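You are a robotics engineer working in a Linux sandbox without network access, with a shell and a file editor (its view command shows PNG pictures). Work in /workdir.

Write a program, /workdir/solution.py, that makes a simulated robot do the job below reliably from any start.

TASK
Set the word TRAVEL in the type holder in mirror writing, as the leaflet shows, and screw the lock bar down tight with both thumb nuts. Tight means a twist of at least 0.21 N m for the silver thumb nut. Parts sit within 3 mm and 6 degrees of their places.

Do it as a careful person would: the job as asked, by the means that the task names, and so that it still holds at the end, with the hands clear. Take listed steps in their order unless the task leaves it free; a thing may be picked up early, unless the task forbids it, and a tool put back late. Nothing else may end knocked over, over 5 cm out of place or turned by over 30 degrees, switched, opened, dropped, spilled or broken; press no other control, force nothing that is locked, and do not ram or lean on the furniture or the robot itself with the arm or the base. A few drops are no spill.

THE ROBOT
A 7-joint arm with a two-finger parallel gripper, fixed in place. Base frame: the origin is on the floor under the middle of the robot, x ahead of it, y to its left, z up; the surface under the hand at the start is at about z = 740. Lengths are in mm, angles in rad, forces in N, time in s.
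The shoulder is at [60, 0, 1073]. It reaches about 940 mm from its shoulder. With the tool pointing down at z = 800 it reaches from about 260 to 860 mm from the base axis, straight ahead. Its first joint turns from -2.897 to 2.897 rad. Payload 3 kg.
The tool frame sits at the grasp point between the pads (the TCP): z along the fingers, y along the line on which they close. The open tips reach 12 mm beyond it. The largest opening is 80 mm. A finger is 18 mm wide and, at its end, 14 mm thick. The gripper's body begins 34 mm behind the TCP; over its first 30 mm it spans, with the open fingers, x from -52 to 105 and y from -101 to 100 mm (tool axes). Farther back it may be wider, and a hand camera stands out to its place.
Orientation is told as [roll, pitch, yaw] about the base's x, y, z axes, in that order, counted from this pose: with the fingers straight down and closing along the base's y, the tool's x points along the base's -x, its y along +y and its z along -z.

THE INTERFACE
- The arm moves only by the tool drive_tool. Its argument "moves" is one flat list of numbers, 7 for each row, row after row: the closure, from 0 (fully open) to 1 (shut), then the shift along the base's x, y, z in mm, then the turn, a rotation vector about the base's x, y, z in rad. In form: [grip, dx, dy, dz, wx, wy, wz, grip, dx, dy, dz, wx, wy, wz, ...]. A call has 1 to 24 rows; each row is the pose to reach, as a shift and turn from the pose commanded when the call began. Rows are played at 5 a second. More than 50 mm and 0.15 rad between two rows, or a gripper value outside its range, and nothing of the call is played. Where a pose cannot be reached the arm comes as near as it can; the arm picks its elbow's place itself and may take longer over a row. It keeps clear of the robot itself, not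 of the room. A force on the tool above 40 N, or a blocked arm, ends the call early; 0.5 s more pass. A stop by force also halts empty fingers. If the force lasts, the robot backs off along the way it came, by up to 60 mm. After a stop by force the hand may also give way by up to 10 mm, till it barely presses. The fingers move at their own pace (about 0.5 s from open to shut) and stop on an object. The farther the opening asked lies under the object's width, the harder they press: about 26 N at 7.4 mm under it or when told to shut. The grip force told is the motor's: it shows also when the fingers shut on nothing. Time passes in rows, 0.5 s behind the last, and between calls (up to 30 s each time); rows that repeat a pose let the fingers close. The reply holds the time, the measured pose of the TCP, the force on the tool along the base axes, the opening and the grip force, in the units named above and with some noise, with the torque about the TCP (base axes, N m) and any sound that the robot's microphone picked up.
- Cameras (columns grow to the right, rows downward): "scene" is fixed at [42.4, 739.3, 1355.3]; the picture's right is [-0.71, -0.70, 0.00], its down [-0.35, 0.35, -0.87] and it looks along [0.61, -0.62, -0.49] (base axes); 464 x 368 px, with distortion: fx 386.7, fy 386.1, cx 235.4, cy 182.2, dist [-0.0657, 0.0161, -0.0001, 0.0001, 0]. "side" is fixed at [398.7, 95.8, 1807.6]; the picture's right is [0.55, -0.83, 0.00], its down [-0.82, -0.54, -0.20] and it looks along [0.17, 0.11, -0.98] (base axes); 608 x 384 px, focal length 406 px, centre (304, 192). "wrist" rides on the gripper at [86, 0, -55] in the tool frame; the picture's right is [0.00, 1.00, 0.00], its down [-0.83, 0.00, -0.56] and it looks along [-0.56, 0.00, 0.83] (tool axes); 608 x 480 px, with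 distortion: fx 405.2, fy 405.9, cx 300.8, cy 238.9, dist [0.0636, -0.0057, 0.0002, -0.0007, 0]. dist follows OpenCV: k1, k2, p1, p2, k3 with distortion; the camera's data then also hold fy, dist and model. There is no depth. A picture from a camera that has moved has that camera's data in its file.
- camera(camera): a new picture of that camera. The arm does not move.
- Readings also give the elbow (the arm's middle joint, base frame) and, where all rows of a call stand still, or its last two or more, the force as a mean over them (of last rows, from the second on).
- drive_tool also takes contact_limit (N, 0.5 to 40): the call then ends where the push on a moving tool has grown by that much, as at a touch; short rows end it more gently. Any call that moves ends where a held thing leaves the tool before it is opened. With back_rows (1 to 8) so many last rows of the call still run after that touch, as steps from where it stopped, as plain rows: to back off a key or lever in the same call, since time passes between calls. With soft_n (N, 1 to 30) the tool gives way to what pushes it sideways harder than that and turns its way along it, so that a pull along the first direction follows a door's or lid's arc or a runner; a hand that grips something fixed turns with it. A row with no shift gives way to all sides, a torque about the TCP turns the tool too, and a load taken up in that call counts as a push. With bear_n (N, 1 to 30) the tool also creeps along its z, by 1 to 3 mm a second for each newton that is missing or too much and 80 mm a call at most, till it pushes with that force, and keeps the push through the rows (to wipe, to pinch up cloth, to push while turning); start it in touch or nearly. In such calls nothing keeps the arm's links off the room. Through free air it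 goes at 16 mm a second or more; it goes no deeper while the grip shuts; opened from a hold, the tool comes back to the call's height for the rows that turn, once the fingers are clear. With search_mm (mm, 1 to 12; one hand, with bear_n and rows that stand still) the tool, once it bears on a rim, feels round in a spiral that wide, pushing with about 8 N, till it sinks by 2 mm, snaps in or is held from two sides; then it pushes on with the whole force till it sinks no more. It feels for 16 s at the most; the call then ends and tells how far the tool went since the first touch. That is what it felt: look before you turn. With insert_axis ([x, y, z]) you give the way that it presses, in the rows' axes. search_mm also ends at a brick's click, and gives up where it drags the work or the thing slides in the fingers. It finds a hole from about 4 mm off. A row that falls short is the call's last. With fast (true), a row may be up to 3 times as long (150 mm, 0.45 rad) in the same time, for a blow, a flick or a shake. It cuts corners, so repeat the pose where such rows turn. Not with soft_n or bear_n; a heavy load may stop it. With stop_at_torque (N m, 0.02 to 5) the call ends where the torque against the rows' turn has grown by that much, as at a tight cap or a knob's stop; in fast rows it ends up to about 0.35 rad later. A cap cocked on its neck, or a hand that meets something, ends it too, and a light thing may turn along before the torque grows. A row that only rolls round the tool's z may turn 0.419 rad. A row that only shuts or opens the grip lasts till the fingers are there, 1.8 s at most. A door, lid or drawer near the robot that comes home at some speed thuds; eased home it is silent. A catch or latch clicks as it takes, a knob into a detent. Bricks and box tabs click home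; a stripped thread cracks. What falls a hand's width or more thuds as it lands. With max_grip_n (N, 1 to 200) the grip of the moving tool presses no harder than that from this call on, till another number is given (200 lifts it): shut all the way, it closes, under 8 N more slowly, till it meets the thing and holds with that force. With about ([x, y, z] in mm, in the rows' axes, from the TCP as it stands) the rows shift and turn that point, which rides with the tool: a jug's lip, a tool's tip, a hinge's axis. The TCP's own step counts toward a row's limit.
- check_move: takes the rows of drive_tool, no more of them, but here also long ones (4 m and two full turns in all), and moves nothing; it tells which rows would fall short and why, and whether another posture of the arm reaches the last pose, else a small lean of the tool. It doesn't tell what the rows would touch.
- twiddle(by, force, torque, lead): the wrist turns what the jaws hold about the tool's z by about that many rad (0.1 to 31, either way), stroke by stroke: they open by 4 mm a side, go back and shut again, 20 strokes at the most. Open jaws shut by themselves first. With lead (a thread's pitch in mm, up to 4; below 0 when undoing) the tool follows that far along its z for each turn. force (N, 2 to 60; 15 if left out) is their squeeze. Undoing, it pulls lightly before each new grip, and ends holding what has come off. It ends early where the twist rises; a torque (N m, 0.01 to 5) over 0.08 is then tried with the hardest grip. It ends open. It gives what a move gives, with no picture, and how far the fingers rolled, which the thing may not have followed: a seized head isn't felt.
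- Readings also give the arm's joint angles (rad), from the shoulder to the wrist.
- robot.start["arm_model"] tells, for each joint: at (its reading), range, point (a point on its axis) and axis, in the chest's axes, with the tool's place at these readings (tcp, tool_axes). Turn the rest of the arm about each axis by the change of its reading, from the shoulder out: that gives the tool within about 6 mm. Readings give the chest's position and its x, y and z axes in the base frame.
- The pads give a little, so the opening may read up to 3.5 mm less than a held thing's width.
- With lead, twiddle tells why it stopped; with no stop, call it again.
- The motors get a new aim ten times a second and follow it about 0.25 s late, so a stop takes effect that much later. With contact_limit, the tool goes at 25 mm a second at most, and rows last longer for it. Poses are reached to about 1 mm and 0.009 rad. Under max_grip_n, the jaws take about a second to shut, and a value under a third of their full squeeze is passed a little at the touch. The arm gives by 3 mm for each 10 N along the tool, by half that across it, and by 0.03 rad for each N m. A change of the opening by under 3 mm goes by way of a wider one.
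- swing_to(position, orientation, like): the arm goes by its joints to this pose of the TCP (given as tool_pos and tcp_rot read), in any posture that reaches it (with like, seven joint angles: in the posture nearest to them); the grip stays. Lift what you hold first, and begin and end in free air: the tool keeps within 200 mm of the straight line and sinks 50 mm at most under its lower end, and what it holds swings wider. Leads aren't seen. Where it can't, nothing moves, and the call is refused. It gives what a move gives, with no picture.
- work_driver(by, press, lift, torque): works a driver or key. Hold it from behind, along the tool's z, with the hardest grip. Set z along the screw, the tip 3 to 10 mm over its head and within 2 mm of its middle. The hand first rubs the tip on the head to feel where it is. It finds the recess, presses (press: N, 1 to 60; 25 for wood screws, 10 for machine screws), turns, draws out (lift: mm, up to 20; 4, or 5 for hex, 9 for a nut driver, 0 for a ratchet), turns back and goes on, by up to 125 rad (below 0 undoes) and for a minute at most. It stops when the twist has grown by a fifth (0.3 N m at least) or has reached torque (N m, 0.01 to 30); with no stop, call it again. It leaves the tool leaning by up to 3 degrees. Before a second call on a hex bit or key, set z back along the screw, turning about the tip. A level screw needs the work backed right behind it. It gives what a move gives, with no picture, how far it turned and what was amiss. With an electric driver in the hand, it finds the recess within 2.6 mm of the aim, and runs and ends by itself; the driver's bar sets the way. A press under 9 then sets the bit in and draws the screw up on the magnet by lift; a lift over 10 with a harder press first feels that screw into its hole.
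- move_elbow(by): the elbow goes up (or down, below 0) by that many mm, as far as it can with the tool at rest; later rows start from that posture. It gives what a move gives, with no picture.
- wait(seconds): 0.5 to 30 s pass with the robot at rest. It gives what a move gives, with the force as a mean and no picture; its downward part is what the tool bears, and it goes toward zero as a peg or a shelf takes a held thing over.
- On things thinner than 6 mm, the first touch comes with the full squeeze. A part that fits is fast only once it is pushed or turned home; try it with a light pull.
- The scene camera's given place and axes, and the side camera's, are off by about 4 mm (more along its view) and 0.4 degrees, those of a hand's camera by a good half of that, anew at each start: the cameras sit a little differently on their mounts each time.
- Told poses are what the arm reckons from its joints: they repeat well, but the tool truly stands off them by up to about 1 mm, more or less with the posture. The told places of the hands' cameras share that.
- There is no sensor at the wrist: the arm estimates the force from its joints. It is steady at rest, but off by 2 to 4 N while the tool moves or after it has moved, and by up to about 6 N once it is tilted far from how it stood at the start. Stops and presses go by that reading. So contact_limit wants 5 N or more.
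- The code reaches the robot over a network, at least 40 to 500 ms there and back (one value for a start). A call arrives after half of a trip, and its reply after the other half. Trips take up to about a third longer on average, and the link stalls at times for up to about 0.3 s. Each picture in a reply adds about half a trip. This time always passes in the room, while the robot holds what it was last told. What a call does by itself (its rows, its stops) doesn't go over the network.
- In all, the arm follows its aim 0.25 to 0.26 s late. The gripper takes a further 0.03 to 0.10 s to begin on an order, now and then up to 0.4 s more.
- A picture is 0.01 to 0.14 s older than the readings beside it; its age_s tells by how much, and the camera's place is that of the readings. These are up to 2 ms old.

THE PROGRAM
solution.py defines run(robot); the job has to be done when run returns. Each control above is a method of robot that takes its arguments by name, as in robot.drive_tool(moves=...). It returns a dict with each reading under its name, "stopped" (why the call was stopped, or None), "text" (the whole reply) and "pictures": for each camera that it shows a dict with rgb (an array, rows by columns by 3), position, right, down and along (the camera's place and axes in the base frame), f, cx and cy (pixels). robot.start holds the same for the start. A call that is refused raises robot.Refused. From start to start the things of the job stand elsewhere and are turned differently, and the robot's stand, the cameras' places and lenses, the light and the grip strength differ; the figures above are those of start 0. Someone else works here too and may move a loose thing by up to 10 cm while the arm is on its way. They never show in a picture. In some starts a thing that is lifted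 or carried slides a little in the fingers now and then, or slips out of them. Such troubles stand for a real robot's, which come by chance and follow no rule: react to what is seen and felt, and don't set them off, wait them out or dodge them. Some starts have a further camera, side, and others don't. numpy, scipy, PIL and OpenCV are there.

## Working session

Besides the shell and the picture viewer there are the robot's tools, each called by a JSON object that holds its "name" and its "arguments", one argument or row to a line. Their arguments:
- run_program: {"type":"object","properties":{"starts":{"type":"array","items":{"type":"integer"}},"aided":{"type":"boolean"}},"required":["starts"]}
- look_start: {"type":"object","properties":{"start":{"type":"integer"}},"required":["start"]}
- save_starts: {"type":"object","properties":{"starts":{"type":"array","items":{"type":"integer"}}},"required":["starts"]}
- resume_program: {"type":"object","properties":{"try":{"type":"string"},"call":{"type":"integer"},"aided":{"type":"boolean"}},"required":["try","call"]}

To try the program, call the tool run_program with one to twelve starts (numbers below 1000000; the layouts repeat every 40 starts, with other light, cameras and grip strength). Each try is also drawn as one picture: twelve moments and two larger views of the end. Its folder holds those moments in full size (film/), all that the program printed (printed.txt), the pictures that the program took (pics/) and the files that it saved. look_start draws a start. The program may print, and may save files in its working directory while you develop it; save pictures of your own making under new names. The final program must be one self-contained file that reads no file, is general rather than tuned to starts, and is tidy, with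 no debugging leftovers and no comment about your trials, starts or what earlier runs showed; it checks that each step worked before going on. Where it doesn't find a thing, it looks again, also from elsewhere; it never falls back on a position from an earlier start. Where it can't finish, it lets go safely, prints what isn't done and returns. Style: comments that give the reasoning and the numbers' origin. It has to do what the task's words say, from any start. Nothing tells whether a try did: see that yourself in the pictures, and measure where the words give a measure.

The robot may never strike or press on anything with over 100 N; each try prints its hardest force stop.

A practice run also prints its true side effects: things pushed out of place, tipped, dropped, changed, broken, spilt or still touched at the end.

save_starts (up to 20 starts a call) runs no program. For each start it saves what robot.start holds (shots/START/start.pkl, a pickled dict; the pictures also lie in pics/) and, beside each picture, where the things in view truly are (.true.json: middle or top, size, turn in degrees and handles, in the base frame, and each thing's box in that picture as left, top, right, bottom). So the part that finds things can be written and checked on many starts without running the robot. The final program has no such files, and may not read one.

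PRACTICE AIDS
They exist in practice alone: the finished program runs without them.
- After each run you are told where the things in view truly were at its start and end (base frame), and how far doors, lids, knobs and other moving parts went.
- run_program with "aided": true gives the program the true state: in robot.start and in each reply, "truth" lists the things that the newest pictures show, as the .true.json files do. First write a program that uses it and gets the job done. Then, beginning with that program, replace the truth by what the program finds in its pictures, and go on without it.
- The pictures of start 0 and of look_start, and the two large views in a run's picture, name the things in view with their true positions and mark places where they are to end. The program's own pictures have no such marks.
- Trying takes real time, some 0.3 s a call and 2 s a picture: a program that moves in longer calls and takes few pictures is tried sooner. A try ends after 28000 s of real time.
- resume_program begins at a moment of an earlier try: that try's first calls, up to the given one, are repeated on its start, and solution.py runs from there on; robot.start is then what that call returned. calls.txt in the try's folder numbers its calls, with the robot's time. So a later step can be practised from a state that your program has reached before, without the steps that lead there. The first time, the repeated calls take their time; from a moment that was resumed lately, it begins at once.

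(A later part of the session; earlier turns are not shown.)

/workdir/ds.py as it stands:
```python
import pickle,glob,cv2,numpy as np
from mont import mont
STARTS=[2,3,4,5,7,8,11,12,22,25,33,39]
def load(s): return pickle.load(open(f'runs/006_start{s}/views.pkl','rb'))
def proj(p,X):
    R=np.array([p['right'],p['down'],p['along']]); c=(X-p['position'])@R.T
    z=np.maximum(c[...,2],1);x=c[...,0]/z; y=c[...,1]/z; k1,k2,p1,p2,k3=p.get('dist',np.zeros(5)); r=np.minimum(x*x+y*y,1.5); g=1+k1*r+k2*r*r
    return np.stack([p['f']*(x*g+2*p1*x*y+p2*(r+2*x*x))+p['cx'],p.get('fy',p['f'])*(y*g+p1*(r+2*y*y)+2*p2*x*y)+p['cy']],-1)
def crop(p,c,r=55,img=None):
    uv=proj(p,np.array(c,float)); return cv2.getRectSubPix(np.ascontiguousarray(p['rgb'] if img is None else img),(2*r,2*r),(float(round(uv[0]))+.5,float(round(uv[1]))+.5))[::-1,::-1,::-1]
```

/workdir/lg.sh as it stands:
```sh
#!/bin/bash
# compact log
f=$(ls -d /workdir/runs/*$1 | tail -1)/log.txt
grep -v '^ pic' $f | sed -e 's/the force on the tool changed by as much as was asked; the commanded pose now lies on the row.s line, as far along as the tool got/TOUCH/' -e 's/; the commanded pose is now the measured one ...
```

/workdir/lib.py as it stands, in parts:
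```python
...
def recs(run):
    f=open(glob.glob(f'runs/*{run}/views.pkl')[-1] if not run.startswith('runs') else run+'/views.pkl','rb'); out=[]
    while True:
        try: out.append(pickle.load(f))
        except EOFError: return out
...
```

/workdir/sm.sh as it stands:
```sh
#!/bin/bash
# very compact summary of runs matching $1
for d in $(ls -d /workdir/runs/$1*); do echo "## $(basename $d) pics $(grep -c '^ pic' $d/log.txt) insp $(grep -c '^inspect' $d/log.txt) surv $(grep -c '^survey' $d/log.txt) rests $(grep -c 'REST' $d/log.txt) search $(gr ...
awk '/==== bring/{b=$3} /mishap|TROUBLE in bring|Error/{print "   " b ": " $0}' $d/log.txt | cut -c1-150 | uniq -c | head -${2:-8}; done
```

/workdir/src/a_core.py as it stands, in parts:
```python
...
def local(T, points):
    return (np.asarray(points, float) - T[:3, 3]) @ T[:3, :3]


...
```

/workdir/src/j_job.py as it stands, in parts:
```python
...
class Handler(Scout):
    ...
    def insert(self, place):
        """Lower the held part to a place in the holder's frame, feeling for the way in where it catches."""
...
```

{"name": "run_program", "arguments": {
  "starts": [0,2,7,9,10,11,13,14,21,39],
  "aided": true
}}

```text
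start 0: the program ran to its end; ended at 1883 s after 1046 calls; force stops 0; side effects: none; picture: runs/028_start0/film.png
truly, at the start (base frame, mm): brass letter v type middle [478.0, 125.0, 750.0], turned 176.0 degrees; brass letter e type middle [794.0, 444.0, 769.0], turned -8.0 degrees; brass letter t type middle [710.0, 503.0, 769.0], turned -132.0 degrees; brass letter a type middle [792.0, 250.0, 769.0], turned -177.0 degrees; brass letter l type middle [710.0, -46.0, 769.0], turned -63.0 degrees; brass letter r type middle [754.0, 71.0, 769.0], turned -175.0 degrees; lock bar middle [725.0, 220.0, 765.0], turned -90.0 degrees; silver thumb nut middle [716.0, 372.0, 757.0], turned 150.0 degrees; silver thumb nut middle [786.0, -2.0, 757.0], turned -173.0 degrees; pink t-shirt middle [438.0, -475.0, 763.0], its own corners (two of the hem, then the upper outer ends) [[494.0, -523.0, 775.0], [342.0, -525.0, 742.0], [424.0, -379.0, 741.0], [513.0, -506.0, 767.0]], the middle of its top edge [504.0, -520.0, 742.0], 25% lying open
truly, at the end (base frame, mm): brass letter v type middle [617.0, 232.0, 783.0], turned -90.0 degrees; brass letter e type middle [617.0, 257.0, 783.0], turned -90.0 degrees; brass letter t type middle [617.0, 159.0, 783.0], turned -90.0 degrees; brass letter a type middle [617.0, 208.0, 783.0], turned -90.0 degrees; brass letter l type middle [616.0, 282.0, 783.0], turned -90.0 degrees; brass letter r type middle [617.0, 184.0, 783.0], turned -90.0 degrees; lock bar middle [617.0, 220.0, 783.0], turned -90.0 degrees; silver thumb nut middle [617.0, 121.0, 793.0], turned -1.0 degrees; silver thumb nut middle [616.0, 321.0, 793.0], turned 25.0 degrees; type holder middle [616.0, 221.0, 776.0], turned -90.0 degrees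; green project board middle [656.0, 220.0, 751.0], turned -90.0 degrees; brass letter f type middle [656.0, 30.0, 769.0], turned -90.0 degrees; brass letter k type middle [586.0, 470.0, 769.0], turned -90.0 degrees; journal title leaflet middle [917.0, 186.0, 873.0], turned -90.0 degrees
A thumb nut is down on the bar and bears a twist of 0.28 N m.
A thumb nut is down on the bar and bears a twist of 0.28 N m.
TRAVEL is set, and both thumb nuts hold the lock bar down tight.

start 2: the program ran to its end; ended at 1930 s after 943 calls; force stops 0; side effects: none; picture: runs/028_start2/film.png
truly, at the start (base frame, mm): brass letter v type middle [697.0, 487.0, 750.0], turned 93.0 degrees; brass letter e type middle [822.0, 35.0, 769.0], turned -9.0 degrees; brass letter t type middle [787.0, 309.0, 769.0], turned -15.0 degrees; brass letter a type middle [542.0, -70.0, 759.0], turned -8.0 degrees; brass letter l type middle [863.0, -57.0, 758.0], turned -91.0 degrees; brass letter r type middle [841.0, -20.0, 769.0], turned -137.0 degrees; lock bar middle [775.0, 120.0, 765.0], turned -90.0 degrees; silver thumb nut middle [583.0, 66.0, 757.0], turned -98.0 degrees; silver thumb nut middle [633.0, -112.0, 757.0], turned 140.0 degrees; brass letter k type middle [635.0, 370.0, 769.0], turned -90.0 degrees; type holder middle [665.0, 120.0, 776.0], turned -90.0 degrees
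truly, at the end (base frame, mm): brass letter v type middle [664.0, 131.0, 783.0], turned -90.0 degrees; brass letter e type middle [664.0, 156.0, 783.0], turned -91.0 degrees; brass letter t type middle [664.0, 58.0, 783.0], turned -90.0 degrees; brass letter a type middle [664.0, 107.0, 783.0], turned -91.0 degrees; brass letter l type middle [664.0, 180.0, 783.0], turned -90.0 degrees; brass letter r type middle [664.0, 82.0, 783.0], turned -91.0 degrees; lock bar middle [664.0, 119.0, 783.0], turned -90.0 degrees; silver thumb nut middle [663.0, 19.0, 793.0], turned 44.0 degrees; silver thumb nut middle [665.0, 219.0, 793.0], turned -47.0 degrees; type holder middle [664.0, 119.0, 776.0], turned -90.0 degrees; green project board middle [705.0, 120.0, 751.0], turned -90.0 degrees; brass letter f type middle [705.0, -70.0, 769.0], turned -90.0 degrees; brass letter k type middle [635.0, 370.0, 769.0], turned -90.0 degrees; journal title leaflet middle [970.0, 120.0, 873.0], turned -90.0 degrees
A thumb nut is down on the bar and bears a twist of 0.28 N m.
A thumb nut is down on the bar and bears a twist of 0.28 N m.
TRAVEL is set, and both thumb nuts hold the lock bar down tight.

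start 7: the program ran to its end; ended at 1536 s after 853 calls; force stops 0; side effects: none; picture: runs/028_start7/film.png
truly, at the start (base frame, mm): brass letter v type middle [544.0, 254.0, 769.0], turned -136.0 degrees; brass letter e type middle [784.0, 4.0, 769.0], turned -163.0 degrees; brass letter t type middle [534.0, 151.0, 769.0], turned -162.0 degrees; brass letter a type middle [672.0, -120.0, 769.0], turned 92.0 degrees; brass letter l type middle [846.0, -123.0, 750.0], turned -176.0 degrees; brass letter r type middle [527.0, 44.0, 769.0], turned -146.0 degrees; lock bar middle [725.0, 120.0, 765.0], turned -90.0 degrees; silver thumb nut middle [782.0, 145.0, 757.0], turned 102.0 degrees; silver thumb nut middle [605.0, -156.0, 757.0], turned 104.0 degrees; brass letter k type middle [585.0, 370.0, 769.0], turned -90.0 degrees; type holder middle [615.0, 120.0, 776.0], turned -90.0 degrees; green project board middle [655.0, 120.0, 751.0], turned -90.0 degrees
truly, at the end (base frame, mm): brass letter v type middle [616.0, 132.0, 783.0], turned -90.0 degrees; brass letter e type middle [616.0, 156.0, 783.0], turned -90.0 degrees; brass letter t type middle [616.0, 58.0, 783.0], turned -90.0 degrees; brass letter a type middle [616.0, 107.0, 783.0], turned -90.0 degrees; brass letter l type middle [616.0, 181.0, 783.0], turned -90.0 degrees; brass letter r type middle [616.0, 83.0, 783.0], turned -90.0 degrees; lock bar middle [616.0, 120.0, 783.0], turned -90.0 degrees; silver thumb nut middle [616.0, 220.0, 793.0], turned -39.0 degrees; silver thumb nut middle [616.0, 20.0, 793.0], turned 28.0 degrees; type holder middle [616.0, 120.0, 776.0], turned -90.0 degrees; green project board middle [656.0, 120.0, 751.0], turned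 -90.0 degrees; brass letter f type middle [656.0, -70.0, 769.0], turned -90.0 degrees; brass letter k type middle [586.0, 370.0, 769.0], turned -90.0 degrees; journal title leaflet middle [924.0, 120.0, 873.0], turned -91.0 degrees
A thumb nut is down on the bar and bears a twist of 0.28 N m.
A thumb nut is down on the bar and bears a twist of 0.28 N m.
TRAVEL is set, and both thumb nuts hold the lock bar down tight.

start 9: the program ran to its end; ended at 2042 s after 1045 calls; force stops 0; side effects: none; picture: runs/028_start9/film.png
truly, at the start (base frame, mm): brass letter v type middle [568.0, 176.0, 769.0], turned 117.0 degrees; brass letter e type middle [601.0, 66.0, 769.0], turned 161.0 degrees; brass letter t type middle [767.0, 277.0, 769.0], turned 81.0 degrees; brass letter a type middle [730.0, 165.0, 769.0], turned 18.0 degrees; brass letter l type middle [712.0, -163.0, 769.0], turned 37.0 degrees; brass letter r type middle [524.0, 89.0, 750.0], turned -4.0 degrees; lock bar middle [775.0, 120.0, 765.0], turned -90.0 degrees; silver thumb nut middle [664.0, 447.0, 757.0], turned 1.0 degrees; silver thumb nut middle [578.0, -126.0, 757.0], turned 16.0 degrees; type holder middle [665.0, 120.0, 776.0], turned -90.0 degrees
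truly, at the end (base frame, mm): brass letter v type middle [664.0, 132.0, 783.0], turned -90.0 degrees; brass letter e type middle [664.0, 156.0, 783.0], turned -90.0 degrees; brass letter t type middle [664.0, 59.0, 783.0], turned -90.0 degrees; brass letter a type middle [664.0, 107.0, 783.0], turned -90.0 degrees; brass letter l type middle [664.0, 181.0, 783.0], turned -90.0 degrees; brass letter r type middle [664.0, 83.0, 783.0], turned -90.0 degrees; lock bar middle [664.0, 119.0, 783.0], turned -90.0 degrees; silver thumb nut middle [665.0, 20.0, 793.0], turned 146.0 degrees; silver thumb nut middle [664.0, 220.0, 793.0], turned -88.0 degrees; type holder middle [664.0, 120.0, 776.0], turned -90.0 degrees; green project board middle [705.0, 120.0, 751.0], turned -90.0 degrees; brass letter f type middle [705.0, -70.0, 769.0], turned -90.0 degrees; brass letter k type middle [635.0, 370.0, 769.0], turned -90.0 degrees; journal title leaflet middle [968.0, 145.0, 873.0], turned -91.0 degrees
A thumb nut is down on the bar and bears a twist of 0.28 N m.
A thumb nut is down on the bar and bears a twist of 0.28 N m.
TRAVEL is set, and both thumb nuts hold the lock bar down tight.

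start 10: the program ran to its end; ended at 1307 s after 827 calls; force stops 0; side effects: none; picture: runs/028_start10/film.png
truly, at the start (base frame, mm): brass letter v type middle [537.0, 64.0, 759.0], turned 27.0 degrees; brass letter e type middle [598.0, 130.0, 769.0], turned -162.0 degrees; brass letter t type middle [527.0, 307.0, 750.0], turned -89.0 degrees; brass letter a type middle [761.0, -87.0, 769.0], turned -47.0 degrees; brass letter l type middle [537.0, 4.0, 759.0], turned -5.0 degrees; brass letter r type middle [815.0, 20.0, 769.0], turned -176.0 degrees; lock bar middle [775.0, 70.0, 765.0], turned -90.0 degrees; silver thumb nut middle [681.0, 283.0, 757.0], turned 160.0 degrees; silver thumb nut middle [731.0, -263.0, 757.0], turned -97.0 degrees
truly, at the end (base frame, mm): brass letter v type middle [666.0, 82.0, 783.0], turned -91.0 degrees; brass letter e type middle [666.0, 106.0, 783.0], turned -90.0 degrees; brass letter t type middle [666.0, 9.0, 783.0], turned -91.0 degrees; brass letter a type middle [666.0, 58.0, 783.0], turned -90.0 degrees; brass letter l type middle [666.0, 131.0, 783.0], turned -90.0 degrees; brass letter r type middle [666.0, 33.0, 783.0], turned -90.0 degrees; lock bar middle [666.0, 69.0, 783.0], turned -90.0 degrees; silver thumb nut middle [666.0, -30.0, 793.0], turned 95.0 degrees; silver thumb nut middle [667.0, 170.0, 793.0], turned 83.0 degrees; type holder middle [666.0, 70.0, 776.0], turned -90.0 degrees; green project board middle [707.0, 70.0, 751.0], turned -90.0 degrees; brass letter f type middle [707.0, -120.0, 769.0], turned -90.0 degrees; brass letter k type middle [637.0, 320.0, 769.0], turned -90.0 degrees; journal title leaflet middle [973.0, 75.0, 873.0], turned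 -89.0 degrees
A thumb nut is down on the bar and bears a twist of 0.28 N m.
A thumb nut is down on the bar and bears a twist of 0.28 N m.
TRAVEL is set, and both thumb nuts hold the lock bar down tight.

start 11: the program ran to its end; ended at 728 s after 365 calls; force stops 0; side effects: none; picture: runs/028_start11/film.png
truly, at the start (base frame, mm): brass letter v type middle [519.0, 287.0, 769.0], turned -29.0 degrees; brass letter e type middle [670.0, 378.0, 769.0], turned 22.0 degrees; brass letter t type middle [814.0, 134.0, 758.0], turned -78.0 degrees; brass letter a type middle [698.0, -182.0, 769.0], turned -130.0 degrees; brass letter l type middle [759.0, -150.0, 769.0], turned -160.0 degrees; brass letter r type middle [504.0, -213.0, 759.0], turned -7.0 degrees; lock bar middle [725.0, 70.0, 765.0], turned -90.0 degrees; silver thumb nut middle [641.0, 233.0, 757.0], turned -79.0 degrees; silver thumb nut middle [496.0, -135.0, 747.0], turned -162.0 degrees; brass letter f type middle [655.0, -120.0, 769.0], turned -90.0 degrees
truly, at the end (base frame, mm): brass letter v type middle [519.0, 287.0, 769.0], turned -29.0 degrees; brass letter e type middle [670.0, 378.0, 769.0], turned 22.0 degrees; brass letter t type middle [814.0, 134.0, 758.0], turned -78.0 degrees; brass letter a type middle [698.0, -182.0, 769.0], turned -130.0 degrees; brass letter l type middle [759.0, -150.0, 769.0], turned -160.0 degrees; brass letter r type middle [504.0, -213.0, 759.0], turned -7.0 degrees; lock bar middle [725.0, 70.0, 765.0], turned -90.0 degrees; silver thumb nut middle [641.0, 233.0, 757.0], turned -79.0 degrees; silver thumb nut middle [496.0, -135.0, 747.0], turned -162.0 degrees; journal title leaflet middle [924.0, 75.0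, 873.0], turned -90.0 degrees; green project board middle [655.0, 70.0, 751.0], turned -90.0 degrees; type holder middle [615.0, 70.0, 776.0], turned -90.0 degrees; brass letter k type middle [585.0, 320.0, 769.0], turned -90.0 degrees; brass letter f type middle [655.0, -120.0, 769.0], turned -90.0 degrees
Stopped, since there is no way to grip type of unknown letter. Not done: type T, type R, type A, type V, type E, type L, the lock bar, 2 of the thumb nuts.

start 13: the program ran to its end; ended at 1427 s after 823 calls; force stops 1, the hardest at 40 N; side effects: none; picture: runs/028_start13/film.png
truly, at the start (base frame, mm): brass letter v type middle [485.0, -260.0, 769.0], turned -135.0 degrees; brass letter e type middle [640.0, -217.0, 769.0], turned -62.0 degrees; brass letter t type middle [766.0, -135.0, 769.0], turned -129.0 degrees; brass letter a type middle [419.0, -583.0, 769.0], turned -160.0 degrees; brass letter l type middle [294.0, -597.0, 769.0], turned 50.0 degrees; brass letter r type middle [425.0, -654.0, 769.0], turned -44.0 degrees; lock bar middle [598.0, -428.0, 765.0], turned -135.0 degrees; silver thumb nut middle [779.0, -286.0, 757.0], turned 33.0 degrees; silver thumb nut middle [600.0, -518.0, 757.0], turned -71.0 degrees; type holder middle [520.0, -350.0, 776.0], turned -135.0 degrees; brass letter f type middle [414.0, -513.0, 769.0], turned -135.0 degrees; green project board middle [548.0, -378.0, 751.0], turned -135.0 degrees
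truly, at the end (base frame, mm): brass letter v type middle [527.0, -341.0, 783.0], turned -135.0 degrees; brass letter e type middle [544.0, -323.0, 783.0], turned -134.0 degrees; brass letter t type middle [476.0, -393.0, 783.0], turned -134.0 degrees; brass letter a type middle [510.0, -358.0, 783.0], turned -134.0 degrees; brass letter l type middle [561.0, -305.0, 783.0], turned -134.0 degrees; brass letter r type middle [493.0, -376.0, 783.0], turned -134.0 degrees; lock bar middle [519.0, -349.0, 783.0], turned -134.0 degrees; silver thumb nut middle [449.0, -421.0, 793.0], turned 21.0 degrees; silver thumb nut middle [588.0, -278.0, 793.0], turned -29.0 degrees; type holder middle [519.0, -349.0, 776.0], turned -134.0 degrees; green project board middle [549.0, -379.0, 751.0], turned -135.0 degrees; brass letter k type middle [677.0, -153.0, 769.0], turned -135.0 degrees; brass letter f type middle [415.0, -513.0, 769.0], turned -135.0 degrees; journal title leaflet middle [735.0, -565.0, 873.0], turned -135.0 degrees
A thumb nut is down on the bar and bears a twist of 0.25 N m.
A thumb nut is down on the bar and bears a twist of 0.28 N m.
TRAVEL is set, and both thumb nuts hold the lock bar down tight.

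start 14: the program ran to its end; ended at 1318 s after 802 calls; force stops 0; side effects: none; picture: runs/028_start14/film.png
truly, at the start (base frame, mm): brass letter v type middle [588.0, 348.0, 769.0], turned -174.0 degrees; brass letter e type middle [574.0, 198.0, 769.0], turned -58.0 degrees; brass letter t type middle [677.0, 450.0, 769.0], turned 71.0 degrees; brass letter a type middle [578.0, -68.0, 769.0], turned 120.0 degrees; brass letter l type middle [710.0, -57.0, 769.0], turned -11.0 degrees; brass letter r type middle [633.0, -139.0, 769.0], turned -148.0 degrees; lock bar middle [775.0, 170.0, 765.0], turned -90.0 degrees; silver thumb nut middle [811.0, 420.0, 757.0], turned 174.0 degrees; silver thumb nut middle [781.0, -138.0, 757.0], turned -114.0 degrees; brass letter f type middle [705.0, -20.0, 769.0], turned -90.0 degrees; type holder middle [665.0, 170.0, 776.0], turned -90.0 degrees; green project board middle [705.0, 170.0, 751.0], turned -90.0 degrees
truly, at the end (base frame, mm): brass letter v type middle [665.0, 182.0, 783.0], turned -90.0 degrees; brass letter e type middle [666.0, 206.0, 783.0], turned -90.0 degrees; brass letter t type middle [666.0, 109.0, 783.0], turned -90.0 degrees; brass letter a type middle [665.0, 158.0, 783.0], turned -90.0 degrees; brass letter l type middle [665.0, 231.0, 783.0], turned -90.0 degrees; brass letter r type middle [665.0, 134.0, 783.0], turned -90.0 degrees; lock bar middle [665.0, 169.0, 783.0], turned -90.0 degrees; silver thumb nut middle [665.0, 270.0, 793.0], turned 46.0 degrees; silver thumb nut middle [665.0, 70.0, 793.0], turned 80.0 degrees; type holder middle [665.0, 170.0, 776.0], turned -90.0 degrees; green project board middle [707.0, 171.0, 751.0], turned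 -90.0 degrees; brass letter f type middle [707.0, -19.0, 769.0], turned -90.0 degrees; brass letter k type middle [637.0, 421.0, 769.0], turned -90.0 degrees; journal title leaflet middle [971.0, 162.0, 873.0], turned -92.0 degrees
A thumb nut is down on the bar and bears a twist of 0.28 N m.
A thumb nut is down on the bar and bears a twist of 0.28 N m.
TRAVEL is set, and both thumb nuts hold the lock bar down tight.

start 21: the program ran to its end; ended at 1377 s after 877 calls; force stops 0; side effects: none; picture: runs/028_start21/film.png
truly, at the start (base frame, mm): brass letter v type middle [523.0, 358.0, 769.0], turned 75.0 degrees; brass letter e type middle [492.0, 419.0, 769.0], turned -165.0 degrees; brass letter t type middle [218.0, 601.0, 750.0], turned -129.0 degrees; brass letter a type middle [723.0, 292.0, 769.0], turned -138.0 degrees; brass letter l type middle [744.0, 342.0, 769.0], turned 47.0 degrees; brass letter r type middle [672.0, 466.0, 769.0], turned 0.0 degrees; lock bar middle [569.0, 597.0, 765.0], turned -45.0 degrees; silver thumb nut middle [399.0, 805.0, 757.0], turned 16.0 degrees; silver thumb nut middle [622.0, 277.0, 757.0], turned -92.0 degrees
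truly, at the end (base frame, mm): brass letter v type middle [484.0, 529.0, 783.0], turned -45.0 degrees; brass letter e type middle [466.0, 547.0, 783.0], turned -45.0 degrees; brass letter t type middle [536.0, 478.0, 783.0], turned -45.0 degrees; brass letter a type middle [501.0, 512.0, 783.0], turned -45.0 degrees; brass letter l type middle [449.0, 564.0, 783.0], turned -45.0 degrees; brass letter r type middle [518.0, 495.0, 783.0], turned -45.0 degrees; lock bar middle [493.0, 521.0, 783.0], turned -45.0 degrees; silver thumb nut middle [422.0, 592.0, 793.0], turned -106.0 degrees; silver thumb nut middle [563.0, 450.0, 793.0], turned -43.0 degrees; type holder middle [492.0, 521.0, 776.0], turned -45.0 degrees; green project board middle [520.0, 549.0, 751.0], turned -45.0 degrees; brass letter k type middle [294.0, 676.0, 769.0], turned -45.0 degrees; brass letter f type middle [655.0, 414.0, 769.0], turned -45.0 degrees; journal title leaflet middle [739.0, 712.0, 873.0], turned -45.0 degrees
A thumb nut is down on the bar and bears a twist of 0.28 N m.
A thumb nut is down on the bar and bears a twist of 0.28 N m.
Stopped, since the last look does not show every part in its place. Not done: type L.

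start 39: the program ran to its end; ended at 1467 s after 918 calls; force stops 0; side effects: none; picture: runs/028_start39/film.png
truly, at the start (base frame, mm): brass letter v type middle [541.0, -42.0, 769.0], turned -137.0 degrees; brass letter e type middle [755.0, 213.0, 769.0], turned 17.0 degrees; brass letter t type middle [731.0, 345.0, 769.0], turned 161.0 degrees; brass letter a type middle [772.0, 23.0, 769.0], turned 150.0 degrees; brass letter l type middle [475.0, -133.0, 750.0], turned 95.0 degrees; brass letter r type middle [471.0, -155.0, 750.0], turned -15.0 degrees; lock bar middle [725.0, 70.0, 765.0], turned -90.0 degrees; silver thumb nut middle [679.0, 110.0, 757.0], turned 1.0 degrees; silver thumb nut middle [781.0, -180.0, 757.0], turned 38.0 degrees; pink t-shirt middle [438.0, -624.0, 763.0], its own corners (two of the hem, then the upper outer ends) [[494.0, -673.0, 775.0], [342.0, -675.0, 742.0], [424.0, -529.0, 741.0], [513.0, -656.0, 767.0]], the middle of its top edge [505.0, -670.0, 742.0], 25% lying open; brass letter f type middle [655.0, -120.0, 769.0], turned -90.0 degrees
truly, at the end (base frame, mm): brass letter v type middle [615.0, 83.0, 783.0], turned -90.0 degrees; brass letter e type middle [615.0, 107.0, 783.0], turned -90.0 degrees; brass letter t type middle [615.0, 9.0, 783.0], turned -90.0 degrees; brass letter a type middle [615.0, 58.0, 783.0], turned -90.0 degrees; brass letter l type middle [615.0, 131.0, 783.0], turned -90.0 degrees; brass letter r type middle [615.0, 34.0, 783.0], turned -90.0 degrees; lock bar middle [615.0, 70.0, 783.0], turned -90.0 degrees; silver thumb nut middle [615.0, -30.0, 793.0], turned -115.0 degrees; silver thumb nut middle [615.0, 170.0, 793.0], turned -119.0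 degrees; type holder middle [615.0, 70.0, 776.0], turned -90.0 degrees; green project board middle [655.0, 70.0, 751.0], turned -90.0 degrees; brass letter f type middle [655.0, -120.0, 769.0], turned -90.0 degrees; brass letter k type middle [585.0, 320.0, 769.0], turned -90.0 degrees; journal title leaflet middle [920.0, 88.0, 873.0], turned -87.0 degrees
A thumb nut is down on the bar and bears a twist of 0.28 N m.
A thumb nut is down on the bar and bears a twist of 0.28 N m.
TRAVEL is set, and both thumb nuts hold the lock bar down tight.
```

```bash
cd /workdir && ./sm.sh 028
```

```text
## 028_start0 pics 107 insp 17 surv 1 rests 10 search 4 strokes 81 cpu 158.8
      1    E: mishap: the hand did not get there (stopped in row 2: the held thing left the tool; the commanded pose is now the measured one)
      1    E: mishap: the hand did not get there (stopped in row 18: the held thing left the tool; the commanded pose is now the measured one)
      1    E: mishap: the hand did not get there (stopped in row 1: the held thing left the tool; the commanded pose is now the measured one)
      1    E: mishap: the hand did not get there (stopped in row 2: the held thing left the tool; the commanded pose is now the measured one)
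## 028_start10 pics 64 insp 5 surv 1 rests 2 search 2 strokes 83 cpu 80.29
## 028_start11 pics 111 insp 34 surv 1 rests 0 search 0 strokes 0 cpu 161.0
     16    T: mishap: there is no way to grip type of unknown letter
      1    T: TROUBLE in bring there is no way to grip type of unknown letter
## 028_start13 pics 58 insp 2 surv 1 rests 0 search 3 strokes 90 cpu 63.01
      1    nut: mishap: the fingers slip before the nut is tight
## 028_start14 pics 56 insp 3 surv 1 rests 2 search 5 strokes 82 cpu 69.44
## 028_start2 pics 87 insp 14 surv 1 rests 7 search 2 strokes 82 cpu 121.0
## 028_start21 pics 75 insp 7 surv 1 rests 3 search 2 strokes 82 cpu 87.52
## 028_start39 pics 84 insp 14 surv 1 rests 4 search 2 strokes 82 cpu 109.4
## 028_start7 pics 72 insp 10 surv 1 rests 3 search 2 strokes 82 cpu 90.97
## 028_start9 pics 111 insp 24 surv 1 rests 12 search 3 strokes 82 cpu 164.7
```

```bash
cd /workdir; cp solution.py keep_028.py; ./lg.sh 028_start11 260 | head -14; echo; ./lg.sh 028_start13 420 | grep -v stroke | grep -n -A14 twiddle | head -40; echo; ./lg.sh 028_start21 200 | tail -22; cat pv.py dv.py
```

```text
corr [ 0.832 -0.234 3.533 0. 0.001 0.003] holder [614.524 69.602 750.506] -89.88400411603858
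survey
 update [5, 6, 7, 8, 9, 10, 11, 12] 19.1s ['+bar@[724.6 69.6 764.9] t0 y-90 s0.0', '+F@[ 654.5 -120.6 769.2] t0 y-90 s1.9', '+V@[517.9 286.4 769.2] t0 y-29 s1.5', '+A@[ 697.7 -182.3 769.1] t0 y-130 s1.5', '+E@[669.1 377.5 769.3] t0 y23 s1.5', '+R@[ 503. -213.1
==== bring T
inspect
 update [13, 14] 0.6s ['+None@[813.8 133.8 757.3] t63 y101 s0.0'] [] doubts [('N', 615, 32, 794)]
inspect
 update [15, 16] 0.7s ['E@[669.5 378. 768.9] t0 y23 s1.5', 'K@[584.2 319.7 769.1] t0 y-90 s2.2', 'nut@[639.7 233.1 757.6] t0 y-64 s0.0'] ['-V@[517.9 286.4 769.2] t0 y-29 s1.5'] doubts [('N', 615, 32, 794)]
inspect
 update [17, 18] 0.4s ['A@[ 697.7 -182.3 769.5] t0 y-130 s3.7', 'L@[ 758.7 -150.3 769.2] t0 y-160 s2.2'] [] doubts [('N', 615, 32, 794)]
inspect
 update [19, 20] 0.2s ['None@[813.5 133.5 757.7] t64 y101 s0.0'] [] doubts [('N', 615, 32, 794)]
plan NONE None@[813.5 133.5 757.7] t64 y101 s0.0
mishap: there is no way to grip type of unknown letter


 in_place type R [0. 0. 0. 0. 0. 0.] 0.0 (None, 0.0)
 in_place type A [0. 0. 0. 0. 0. 0.] 0.0 (None, 0.0)
 in_place type V [0. 0. 0. 0. 0. 0.] 0.0 (None, 0.0)
 in_place type E [ 0.12 -0.23 -0.743 0. 0.001 -0.002] 0.51 ('E', np.float64(4.153138158633677))
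 in_place type L [ 0.311 -0.162 -1.576 0. 0.001 0. ] 0.66 (None, 0.0)
 in_place the bar [-0.037 0.113 -0.169 -0. -0. 0.001] 0.94 
 in_place the nut [0. 0. 0. 0. 0. 0.] 0.0 
 in_place the nut [ 0.16 -0.045 -0.042 0.001 0.002 0.212] 0.95 
holder [-0.306 -0.237 -0.056 0. -0. -0.003] 0.86
 in_place type T [-0.105 0.174 -0.252 0.001 0. 0.001] 0.8 ('T', np.float64(1.8055984085236871))
 in_place type R [-0.424 -0.129 0.42 0.003 0.001 0.004] 0.87 ('R', np.float64(1.8605305407582058))
 in_place type A [ 0.253 -0.186 0.346 0.003 -0. 0.002] 0.69 ('A', np.float64(1.8718535691832485))
 in_place type V [ 0.735 0.1 -0.029 0.002 0.002 0.006] 0.64 ('V', np.float64(1.840812861597368))
 in_place type E [-0.119 -0.017 -0.008 0.001 -0.001 -0.057] 0.44 ('E', np.float64(1.7775963600950289))
 in_place type L [ 0.119 0.108 -0.293 -0. 0. -0.05 ] 0.37 ('L', np.float64(1.6928790741917252))
 in_place the nut [-0.069 -0.164 -0.02 0.002 -0.002 0.325] 0.92 
holder [ 0.086 -0.264 -0.187 0. 0. 0.001] 0.85
 in_place type E [0.01 0.097 0.102 0.002 0.002 0.026] 0.67 ('E', np.float64(1.7599234978519582))
 in_place type L [ 0.494 -0.419 1.022 0.002 0.003 0.011] 0.64 ('T', np.float64(1.9898125692318978))
holder [ 0.088 0.046 0.271 0. -0. -0. ] 0.76
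 in_place type L [-0.1 -0.073 -0.016 0. -0.001 -0.057] 0.38 ('L', np.float64(1.8670407231133246))
END cpu 87.525586586
from lib import *
R=recs(sys.argv[1]); ids=[int(a) for a in sys.argv[2:]]
mont([cv2.imdecode(R[i]['pic']['rgb'],1)[::-1,::-1,::-1] for i in ids],'v/a.png',min(3,len(ids)) if len(ids)!=4 else 2,0.8)
# dv.py run:pic:name ... draws the stored pose of a part and the refit
from lib import *
ims=[]
for a in sys.argv[1:]:
    run,i,name=a.split(':'); r=recs(run)[int(i)]; v=vw(r); b=bn(r)
    p=min([p for p in b.parts if str(p.name)==name],key=lambda p:norm(v.project(p.middle)-v.centre)); bl=b.blockers(p.middle,p)
    T,s=b.settle(p,p.T,[v],LEVEL)
    c=brass_cover(T[None],[v],[b.brass_map(v,p)],bl) if p.shape is TYPE else (np.ones(1),1)
    print(a,drift(p.shape,p.T,T),round(s,2),'cover',c[0]/c[1],'plaus',b.plausible(p,T),'eye z',v.eye[2].round(),'hole',p.shape is NUT and b.shows_hole(T,[v]),'red',p.shape is BAR and b.shows_red(T,[v],p))
    ims.append(draw(v,p.shape,T,bl,1)[::-1,::-1])
ims+=[ims[0]*0]*(len(ims)%2)
cv2.imwrite('v/a.png',np.vstack([np.hstack(ims[k:k+2]) for k in range(0,len(ims),2)]))
```

```bash
cd /workdir && grep -n -B3 -A12 'twiddle' runs/028_start13/log.txt | sed -e 's/  */ /g' | cut -c1-520 | head -44; python3 pv.py 028_start21 71 72 73 74; cp v/a.png v/b.png; python3 pv.py 028_start11 13 14 19 20
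```

```text
193- stroke [27.0, 25.5, 26.5, 27.2] 25.1 [ 448.2 -420.7 800.3]
194- stroke [27.0, 27.0, 26.5, 27.2] 24.8 [ 448.2 -420.6 800.2]
195- stroke [27.0, 27.0, 26.2, 27.2] 25.0 [ 447.8 -420.9 800.4]
196: #488 twiddle {'by': 1.0471975511965976, 'force': 60, 'torque': 0.28} | None | time: 828.3 ; tool_pos: [447.7, -421.0, 800.6] ; ft_force: [-0.5, 1.2, 2.3] ; mean force: [-0.76, 0.87, 1.71] ; torque: [-0.01, -0.03, 0.0] ; gripper_width: 41.5 ; grasp_force: 0.1 ; fingers rolled: 1.047 ; strokes: 2
197: #491 twiddle {'by': 1.0471975511965976, 'force': 60, 'torque': 0.25} | the twist at the wrist rose to the torque asked for | time: 847.8 ; tool_pos: [447.7, -420.9, 801.3] ; ft_force: [-0.4, -0.1, 1.1] ; mean force: [-0.15, -0.36, 1.24] ; torque: [-0.1, 0.02, 0.06] ; gripper_width: 41.5 ; grasp_force: 0.1 ; fingers rolled: 0.855 ; strokes: 2
198- pic 45 #495
199-holder [ 0.707 0.005 -0.125 -0. -0. -0.007] 0.9
200- in_place the nut [ 0.218 -0.188 0.19 0. 0.002 0.348] 0.97 
201-==== bring nut
202-plan 0.4s nut@[ 598.8 -517.6 756.3] t0 y95 s0.0 k 1440 final at [ 0. 0. 14.5] lean 0->0 cost 1.1 [666.827 0.858 0.199]
203- pic 46 #499
204- update [46] 0.1s ['nut@[ 599.3 -517.8 756.6] t0 y94 s0.0'] [] doubts []
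205- pic 47 #509
206-hold [-1.337 0.883 0.98 -0. 0.001 0.001] 0.71 opening 25.5
207-holder [-0.422 -0.156 -0.028 -0. 0. 0.003] 0.75
208- off [ 0.062 0.027 -0.601 0.001 0.001 0.003]
209- #513 drive_tool {'contact_limit': 5} | stopped in row 12: the force on the tool changed by as much as was asked; the commanded pose now lies on the row's line, as far along as the tool got | time: 886.2 ; tool_pos: [589.5, -280.9, 805.5] ; ft_force: [-0.8, 0.1, 1.7] ; torque: [0.01, -0.05, 0.09] ; gripper_width: 25.5 ; grasp_force: 25.1
--
251- stroke [27.0, 25.5, 26.8, 27.0] 24.9 [ 589.5 -279.3 799.9]
252- stroke [27.0, 26.5, 26.8, 27.0] 25.3 [ 589.3 -279.5 800.3]
253- stroke [27.0, 26.5, 26.8, 27.0] 24.4 [ 589.2 -279.4 800.1]
254: #761 twiddle {'by': 1.0471975511965976, 'force': 60, 'torque': 0.28} | None | time: 1277.5 ; tool_pos: [588.6, -280.1, 800.6] ; ft_force: [-0.8, -0.8, 1.3] ; mean force: [-1.4, -0.04, 1.85] ; torque: [0.02, -0.12, -0.02] ; gripper_width: 42.5 ; grasp_force: 0.1 ; fingers rolled: 1.047 ; strokes: 2
255: #764 twiddle {'by': 1.0471975511965976, 'force': 60, 'torque': 0.25} | None | time: 1296.2 ; tool_pos: [588.6, -279.6, 800.8] ; ft_force: [-0.2, -1.3, 2.7] ; mean force: [-0.62, -1.23, 2.4] ; torque: [0.04, 0.07, 0.13] ; gripper_width: 42.5 ; grasp_force: 0.0 ; fingers rolled: 1.047 ; strokes: 2
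256: #767 twiddle {'by': 1.0471975511965976, 'force': 60, 'torque': 0.22} | None | time: 1315.0 ; tool_pos: [587.9, -280.2, 800.3] ; ft_force: [-1.8, -0.1, 2.0] ; mean force: [-2.59, 0.04, 2.21] ; torque: [0.01, -0.07, -0.04] ; gripper_width: 42.5 ; grasp_force: 0.0 ; fingers rolled: 1.047 ; strokes: 2
257-mishap: the fingers slip before the nut is tight
258- pic 49 #776
259- pic 50 #779
260- update [49, 50] 0.1s [] [] doubts []
261- pic 51 #782
262- stroke [27.2, 27.0, 26.8, 27.5] 25.2 [ 589.2 -278.8 798.8]
263- stroke [27.0, 27.0, 26.5, 27.5] 24.8 [ 586.8 -279.1 798.4]
264- #801 drive_tool {} | stopped in row 2: the force on the tool passed its limit at 40 N (the readings are from after the stop); the commanded pose is now the measured one | time: 1376.8 ; tool_pos: [583.6, -282.1, 798.3] ; ft_force: [-2.2, 0.8, 2.8] ; torque: [0.16, -0.24, 0.25] ; gripper_width: 27.0 ; grasp_force: 24.9 ; stops so far: 1, the hardest at 40 N
265- stroke [27.0, 27.0, 26.2, 27.0] 24.9 [ 583.6 -282.1 798.3]
266: #804 twiddle {'by': 1.0471975511965976, 'force': 60, 'torque': 0.28} | the twist at the wrist rose to the torque asked for | time: 1395.2 ; tool_pos: [585.0, -280.1, 798.9] ; ft_force: [0.0, -0.2, 2.2] ; mean force: [-0.35, -0.06, 2.3] ; torque: [-0.02, -0.02, 0.09] ; gripper_width: 41.5 ; grasp_force: 0.0 ; stops so far: 1, the hardest at 40 N ; fingers rolled: 0.628 ; strokes: 2
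267- pic 52 #808
268-holder [-0.853 0.036 -0.656 -0.042 0.01 0.013] 0.38
269- pic 53 #812
270-holder [-0.433 -2.744 0.472 -0.042 0.01 0.011] 0.82
271- in_place the nut [-0.168 -0.348 0.608 0.003 -0. 0.005] 0.9 
272- pic 54 #814
273-holder [-0.166 -0.146 0.274 -0. 0. 0.001] 0.84
274- in_place type T [0. 0. 0. 0. 0. 0.] 0.0 (None, 0.0)
275- in_place type R [ 0.127 -0.142 0.138 0.001 0. 0.008] 0.95 (None, 0.0)
276- in_place type A [ 0.143 -0.279 0.114 0.003 -0.001 -0.01 ] 0.7 ('A', np.float64(1.5772443546079533))
```

View /workdir/v/a.png

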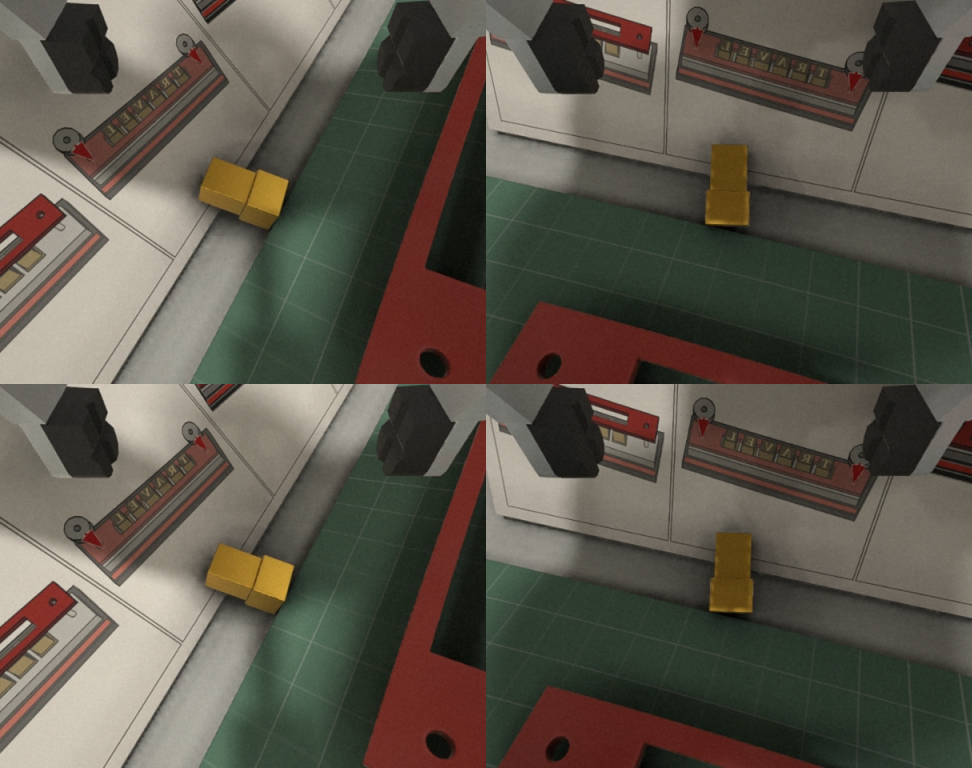

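View /workdir/v/b.png

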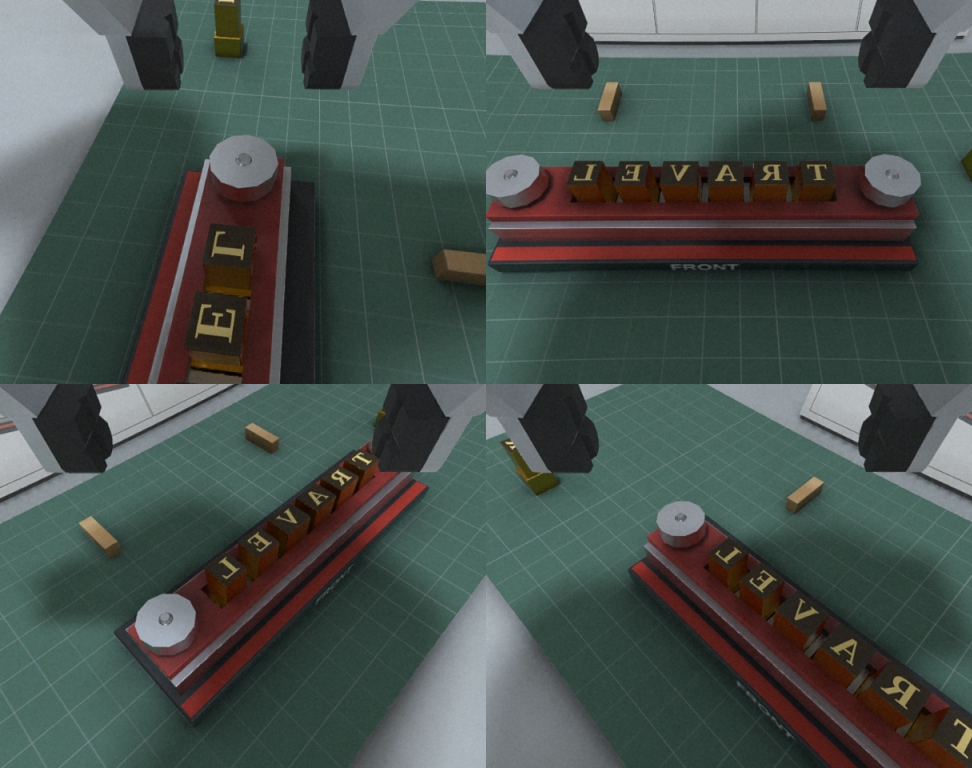

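```bash
cd /workdir && for d in runs/028_*; do echo $d $(grep -m1 -o 'gripper_width: 1[0-9.]* ; grasp_force: [0-9.]*' $d/log.txt | awk '{print $NF}') $(grep twiddle $d/log.txt | sed -e "s/.*'torque': \([0-9.]*\)} | \(...\).*rolled: \([0-9.]*\).*/\1:\2:\3/"); done; awk '$1>=740 && $1<=768' runs/028_start13/moves.txt | sed -e 's/{[^}]*}//' | awk -F'[][]' '{print $1, $2,"|", $4,"|", $6,"|", $8, $9}' | sed -e 's/drive_tool//' -e 's/,//g'
```

```text
runs/028_start0 26.0 0.28:the:0.035 0.28:the:0.384
runs/028_start10 40.0 0.28:the:0.0 0.28:the:0.035
runs/028_start11
runs/028_start13 25.3 0.28:Non:1.047 0.25:the:0.855 0.28:Non:1.047 0.25:Non:1.047 0.22:Non:1.047 0.28:the:0.628
runs/028_start14 29.9 0.28:the:0.297 0.28:the:0.035
runs/028_start2 33.4 0.28:the:0.017 0.28:the:0.035
runs/028_start21 0.28:the:0.035 0.28:the:0.384
runs/028_start39 36.8 0.28:the:0.524 0.28:the:0.541
runs/028_start7 35.8 0.28:the:0.401 0.28:the:0.017
runs/028_start9 33.1 0.28:the:0.017 0.28:the:0.035
740   1230.4  589.1 -279.6 800.6 | 0.002 0.0 0.262 | -3.7 3.0 5.7 | 0.06 -0.07 0.36  25.5 24.6 
741   1232.1  589.0 -279.6 800.6 | 0.0 0.0 0.26 | -0.1 -0.5 1.1 | 0.06 -0.04 -0.03  34.5 0.0 
742   1235.0  589.7 -280.8 800.0 | -0.004 0.0 1.295 | -0.9 -0.5 1.3 | 0.03 -0.05 0.01  34.5 0.0 
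743   1236.3  589.2 -280.7 799.8 | -0.005 0.0 1.293 | -4.4 1.5 2.3 | -0.13 -0.19 -0.07  27.0 25.0 
744   1237.5  588.9 -280.6 800.0 | -0.004 -0.002 0.949 | -4.8 0.1 3.0 | 0.05 -0.08 0.19  25.5 25.1 
745   1238.6  589.1 -279.6 799.9 | 0.0 0.0 0.6 | -5.0 3.7 4.1 | -0.27 -0.09 0.32  26.8 24.6 
746   1239.7  589.5 -279.3 799.9 | 0.002 -0.004 0.243 | -1.2 1.6 3.7 | 0.16 0.01 0.0  27.0 24.9 
747   1241.4  589.6 -280.6 799.1 | -0.004 -0.002 0.248 | -0.7 0.6 1.7 | -0.06 -0.01 -0.05  34.0 0.0 
748   1244.3  589.6 -280.4 800.8 | -0.002 0.0 1.3 | -1.0 1.4 0.6 | -0.19 -0.09 0.01  34.0 0.1 
749   1245.7  589.6 -280.1 800.6 | -0.002 0.0 1.3 | 0.9 -0.7 2.0 | 0.03 0.05 -0.04  27.0 24.2 
750   1246.8  589.2 -280.3 800.6 | 0.0 -0.002 0.951 | -1.4 -0.8 2.8 | 0.08 -0.03 -0.1  26.5 25.4 
751   1247.9  588.8 -279.9 800.3 | 0.0 -0.003 0.607 | -1.3 0.8 2.9 | -0.12 0.04 0.13  26.8 24.7 
752   1249.0  589.3 -279.5 800.3 | -0.002 0.002 0.25 | -3.0 2.9 1.3 | -0.14 -0.15 0.04  27.0 25.3 
753   1250.4  589.3 -280.0 799.8 | 0.0 0.002 0.255 | -0.5 -0.3 0.9 | -0.13 0.02 0.04  34.0 0.1 
754   1253.4  588.9 -280.5 800.2 | 0.003 0.005 1.295 | -0.3 -0.6 1.0 | 0.07 0.07 -0.05  34.0 0.1 
755   1254.7  589.1 -280.5 800.3 | 0.003 0.005 1.302 | -1.3 1.1 2.4 | -0.05 0.15 -0.02  27.0 24.6 
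756   1255.8  588.8 -280.2 800.2 | 0.002 0.002 0.946 | 0.4 0.6 0.7 | 0.0 -0.16 -0.13  26.5 24.9 
757   1256.9  588.6 -280.0 800.0 | 0.004 0.0 0.611 | -2.9 0.7 2.4 | 0.24 -0.03 0.25  26.8 24.7 
758   1258.0  589.2 -279.4 800.1 | 0.005 -0.003 0.246 | -2.7 1.8 2.6 | -0.08 -0.2 0.0  27.0 24.4 
759   1259.3  589.2 -280.6 800.2 | 0.002 0.0 0.253 | 0.2 -1.0 1.0 | -0.05 -0.03 -0.07  34.0 0.2 
760   1262.3  589.2 -279.9 800.6 | 0.004 0.002 1.297 | -1.2 -1.2 1.4 | 0.11 -0.08 0.02  34.0 0.0 
761 twiddle  1277.5  588.6 -280.1 800.6 | 0.002 -0.003 0.757 | -0.8 -0.8 1.3 | 0.02 -0.12 -0.02  42.5 0.1 
762   1278.8  589.8 -280.3 800.7 | 0.002 -0.003 0.757 | -1.2 0.1 2.7 | -0.08 -0.11 -0.03  35.5 0.1 
763   1280.7  588.6 -279.9 800.6 | 0.002 0.002 1.302 | -0.9 -0.9 1.9 | 0.01 -0.1 0.02  35.5 0.1 
764 twiddle  1296.2  588.6 -279.6 800.8 | 0.002 -0.002 0.763 | -0.2 -1.3 2.7 | 0.04 0.07 0.13  42.5 0.0 
765   1297.5  588.6 -279.6 800.7 | 0.002 -0.002 0.763 | -0.2 -0.8 2.4 | 0.01 0.06 0.18  36.5 0.1 
766   1299.5  588.8 -280.2 800.1 | 0.002 0.002 1.299 | -0.3 -0.8 2.2 | 0.09 0.07 0.06  36.5 0.1 
767 twiddle  1315.0  587.9 -280.2 800.3 | 0.004 -0.002 0.775 | -1.8 -0.1 2.0 | 0.01 -0.07 -0.04  42.5 0.0 
768   1316.3  587.9 -280.2 800.3 | 0.004 -0.002 0.775 | -1.4 0.1 2.0 | 0.01 -0.06 -0.05  36.5 0.1 
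```

```bash
cd /workdir && cat > ny.py <<'EOF'
# nut yaw at engagement and at the end, from aided truth
from lib import *
for d in sorted(glob.glob('runs/%s*'%sys.argv[1])):
    R=recs(d); seq={}
    for i,r in enumerate(R):
        for t in r['truth'] or []:
            if 'nut' in t['name'] and 790<t['centre'][2]<803 and r['bench']['holder'] is not None and not r['held']:
                s=int(np.sign(local(r['bench']['holder'],t['centre'])[0])); e=(t['centre'][2],t['yaw'])
                if not seq.get(s) or seq[s][-1]!=e: seq.setdefault(s,[]).append(e)
    g=max(float(l.split(']')[4].split()[1]) for l in open(d+'/moves.txt') if 'insert_axis' not in l)
    print(d,g,[(v[0][0],[(v[0][1]-e[1])%360 for e in v[1:]]) for v in seq.values()])
EOF
python3 ny.py 028; python3 ny.py 020; python3 ny.py 018; python3 - <<'EOF'
import sys; sys.path.insert(0,'/workdir')
import os; os.chdir('/workdir')
from lib import *
print([t for t in recs('028_start13')[-1]['truth'] if 'nut' in t['name']])
EOF
```

```text
runs/028_start0 26.8 [(799.0, [76.0]), (799.0, [73.0])]
runs/028_start10 40.7 [(799.0, [100.0]), (799.0, [86.0])]
runs/028_start11 0.3 []
runs/028_start13 25.8 [(799.0, [72.0, 71.0, 70.0]), (799.0, [76.0, 82.0])]
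runs/028_start14 30.9 [(799.0, [79.0, 78.0]), (799.0, [82.0])]
runs/028_start2 33.8 [(799.0, [84.0]), (799.0, [85.0])]
runs/028_start21 25.1 [(799.0, [75.0]), (799.0, [77.0])]
runs/028_start39 37.8 [(799.0, [77.0]), (799.0, [80.0])]
runs/028_start7 36.7 [(799.0, [77.0]), (799.0, [85.0])]
runs/028_start9 33.7 [(799.0, [79.0]), (799.0, [82.0])]
runs/020_start0 26.6 []
runs/020_start2 33.5 []
runs/020_start25 37.6 [(799.0, [75.0, 74.0]), (799.0, [74.0])]
runs/020_start3 40.7 [(799.0, [69.0, 68.0]), (799.0, [71.0])]
runs/020_start4 44.0 [(799.0, [69.0])]
runs/020_start5 41.8 [(799.0, [70.0]), (799.0, [72.0])]
runs/018_start1 21.7 [(799.0, [67.0]), (799.0, [70.0])]
runs/018_start6 45.0 [(799.0, [78.0, 77.0]), (799.0, [84.0])]
[{'name': 'silver thumb nut', 'centre': [449.0, -421.0, 793.0], 'size': [28.0, 28.0, 14.0], 'yaw': 21.0, 'tilt': 0, 'foot_top_z': [786.0, 800.0]}, {'name': 'silver thumb nut', 'centre': [588.0, -278.0, 793.0], 'size': [28.0, 28.0, 14.0], 'yaw': -29.0, 'tilt': 0, 'foot_top_z': [786.0, 800.0]}]
```

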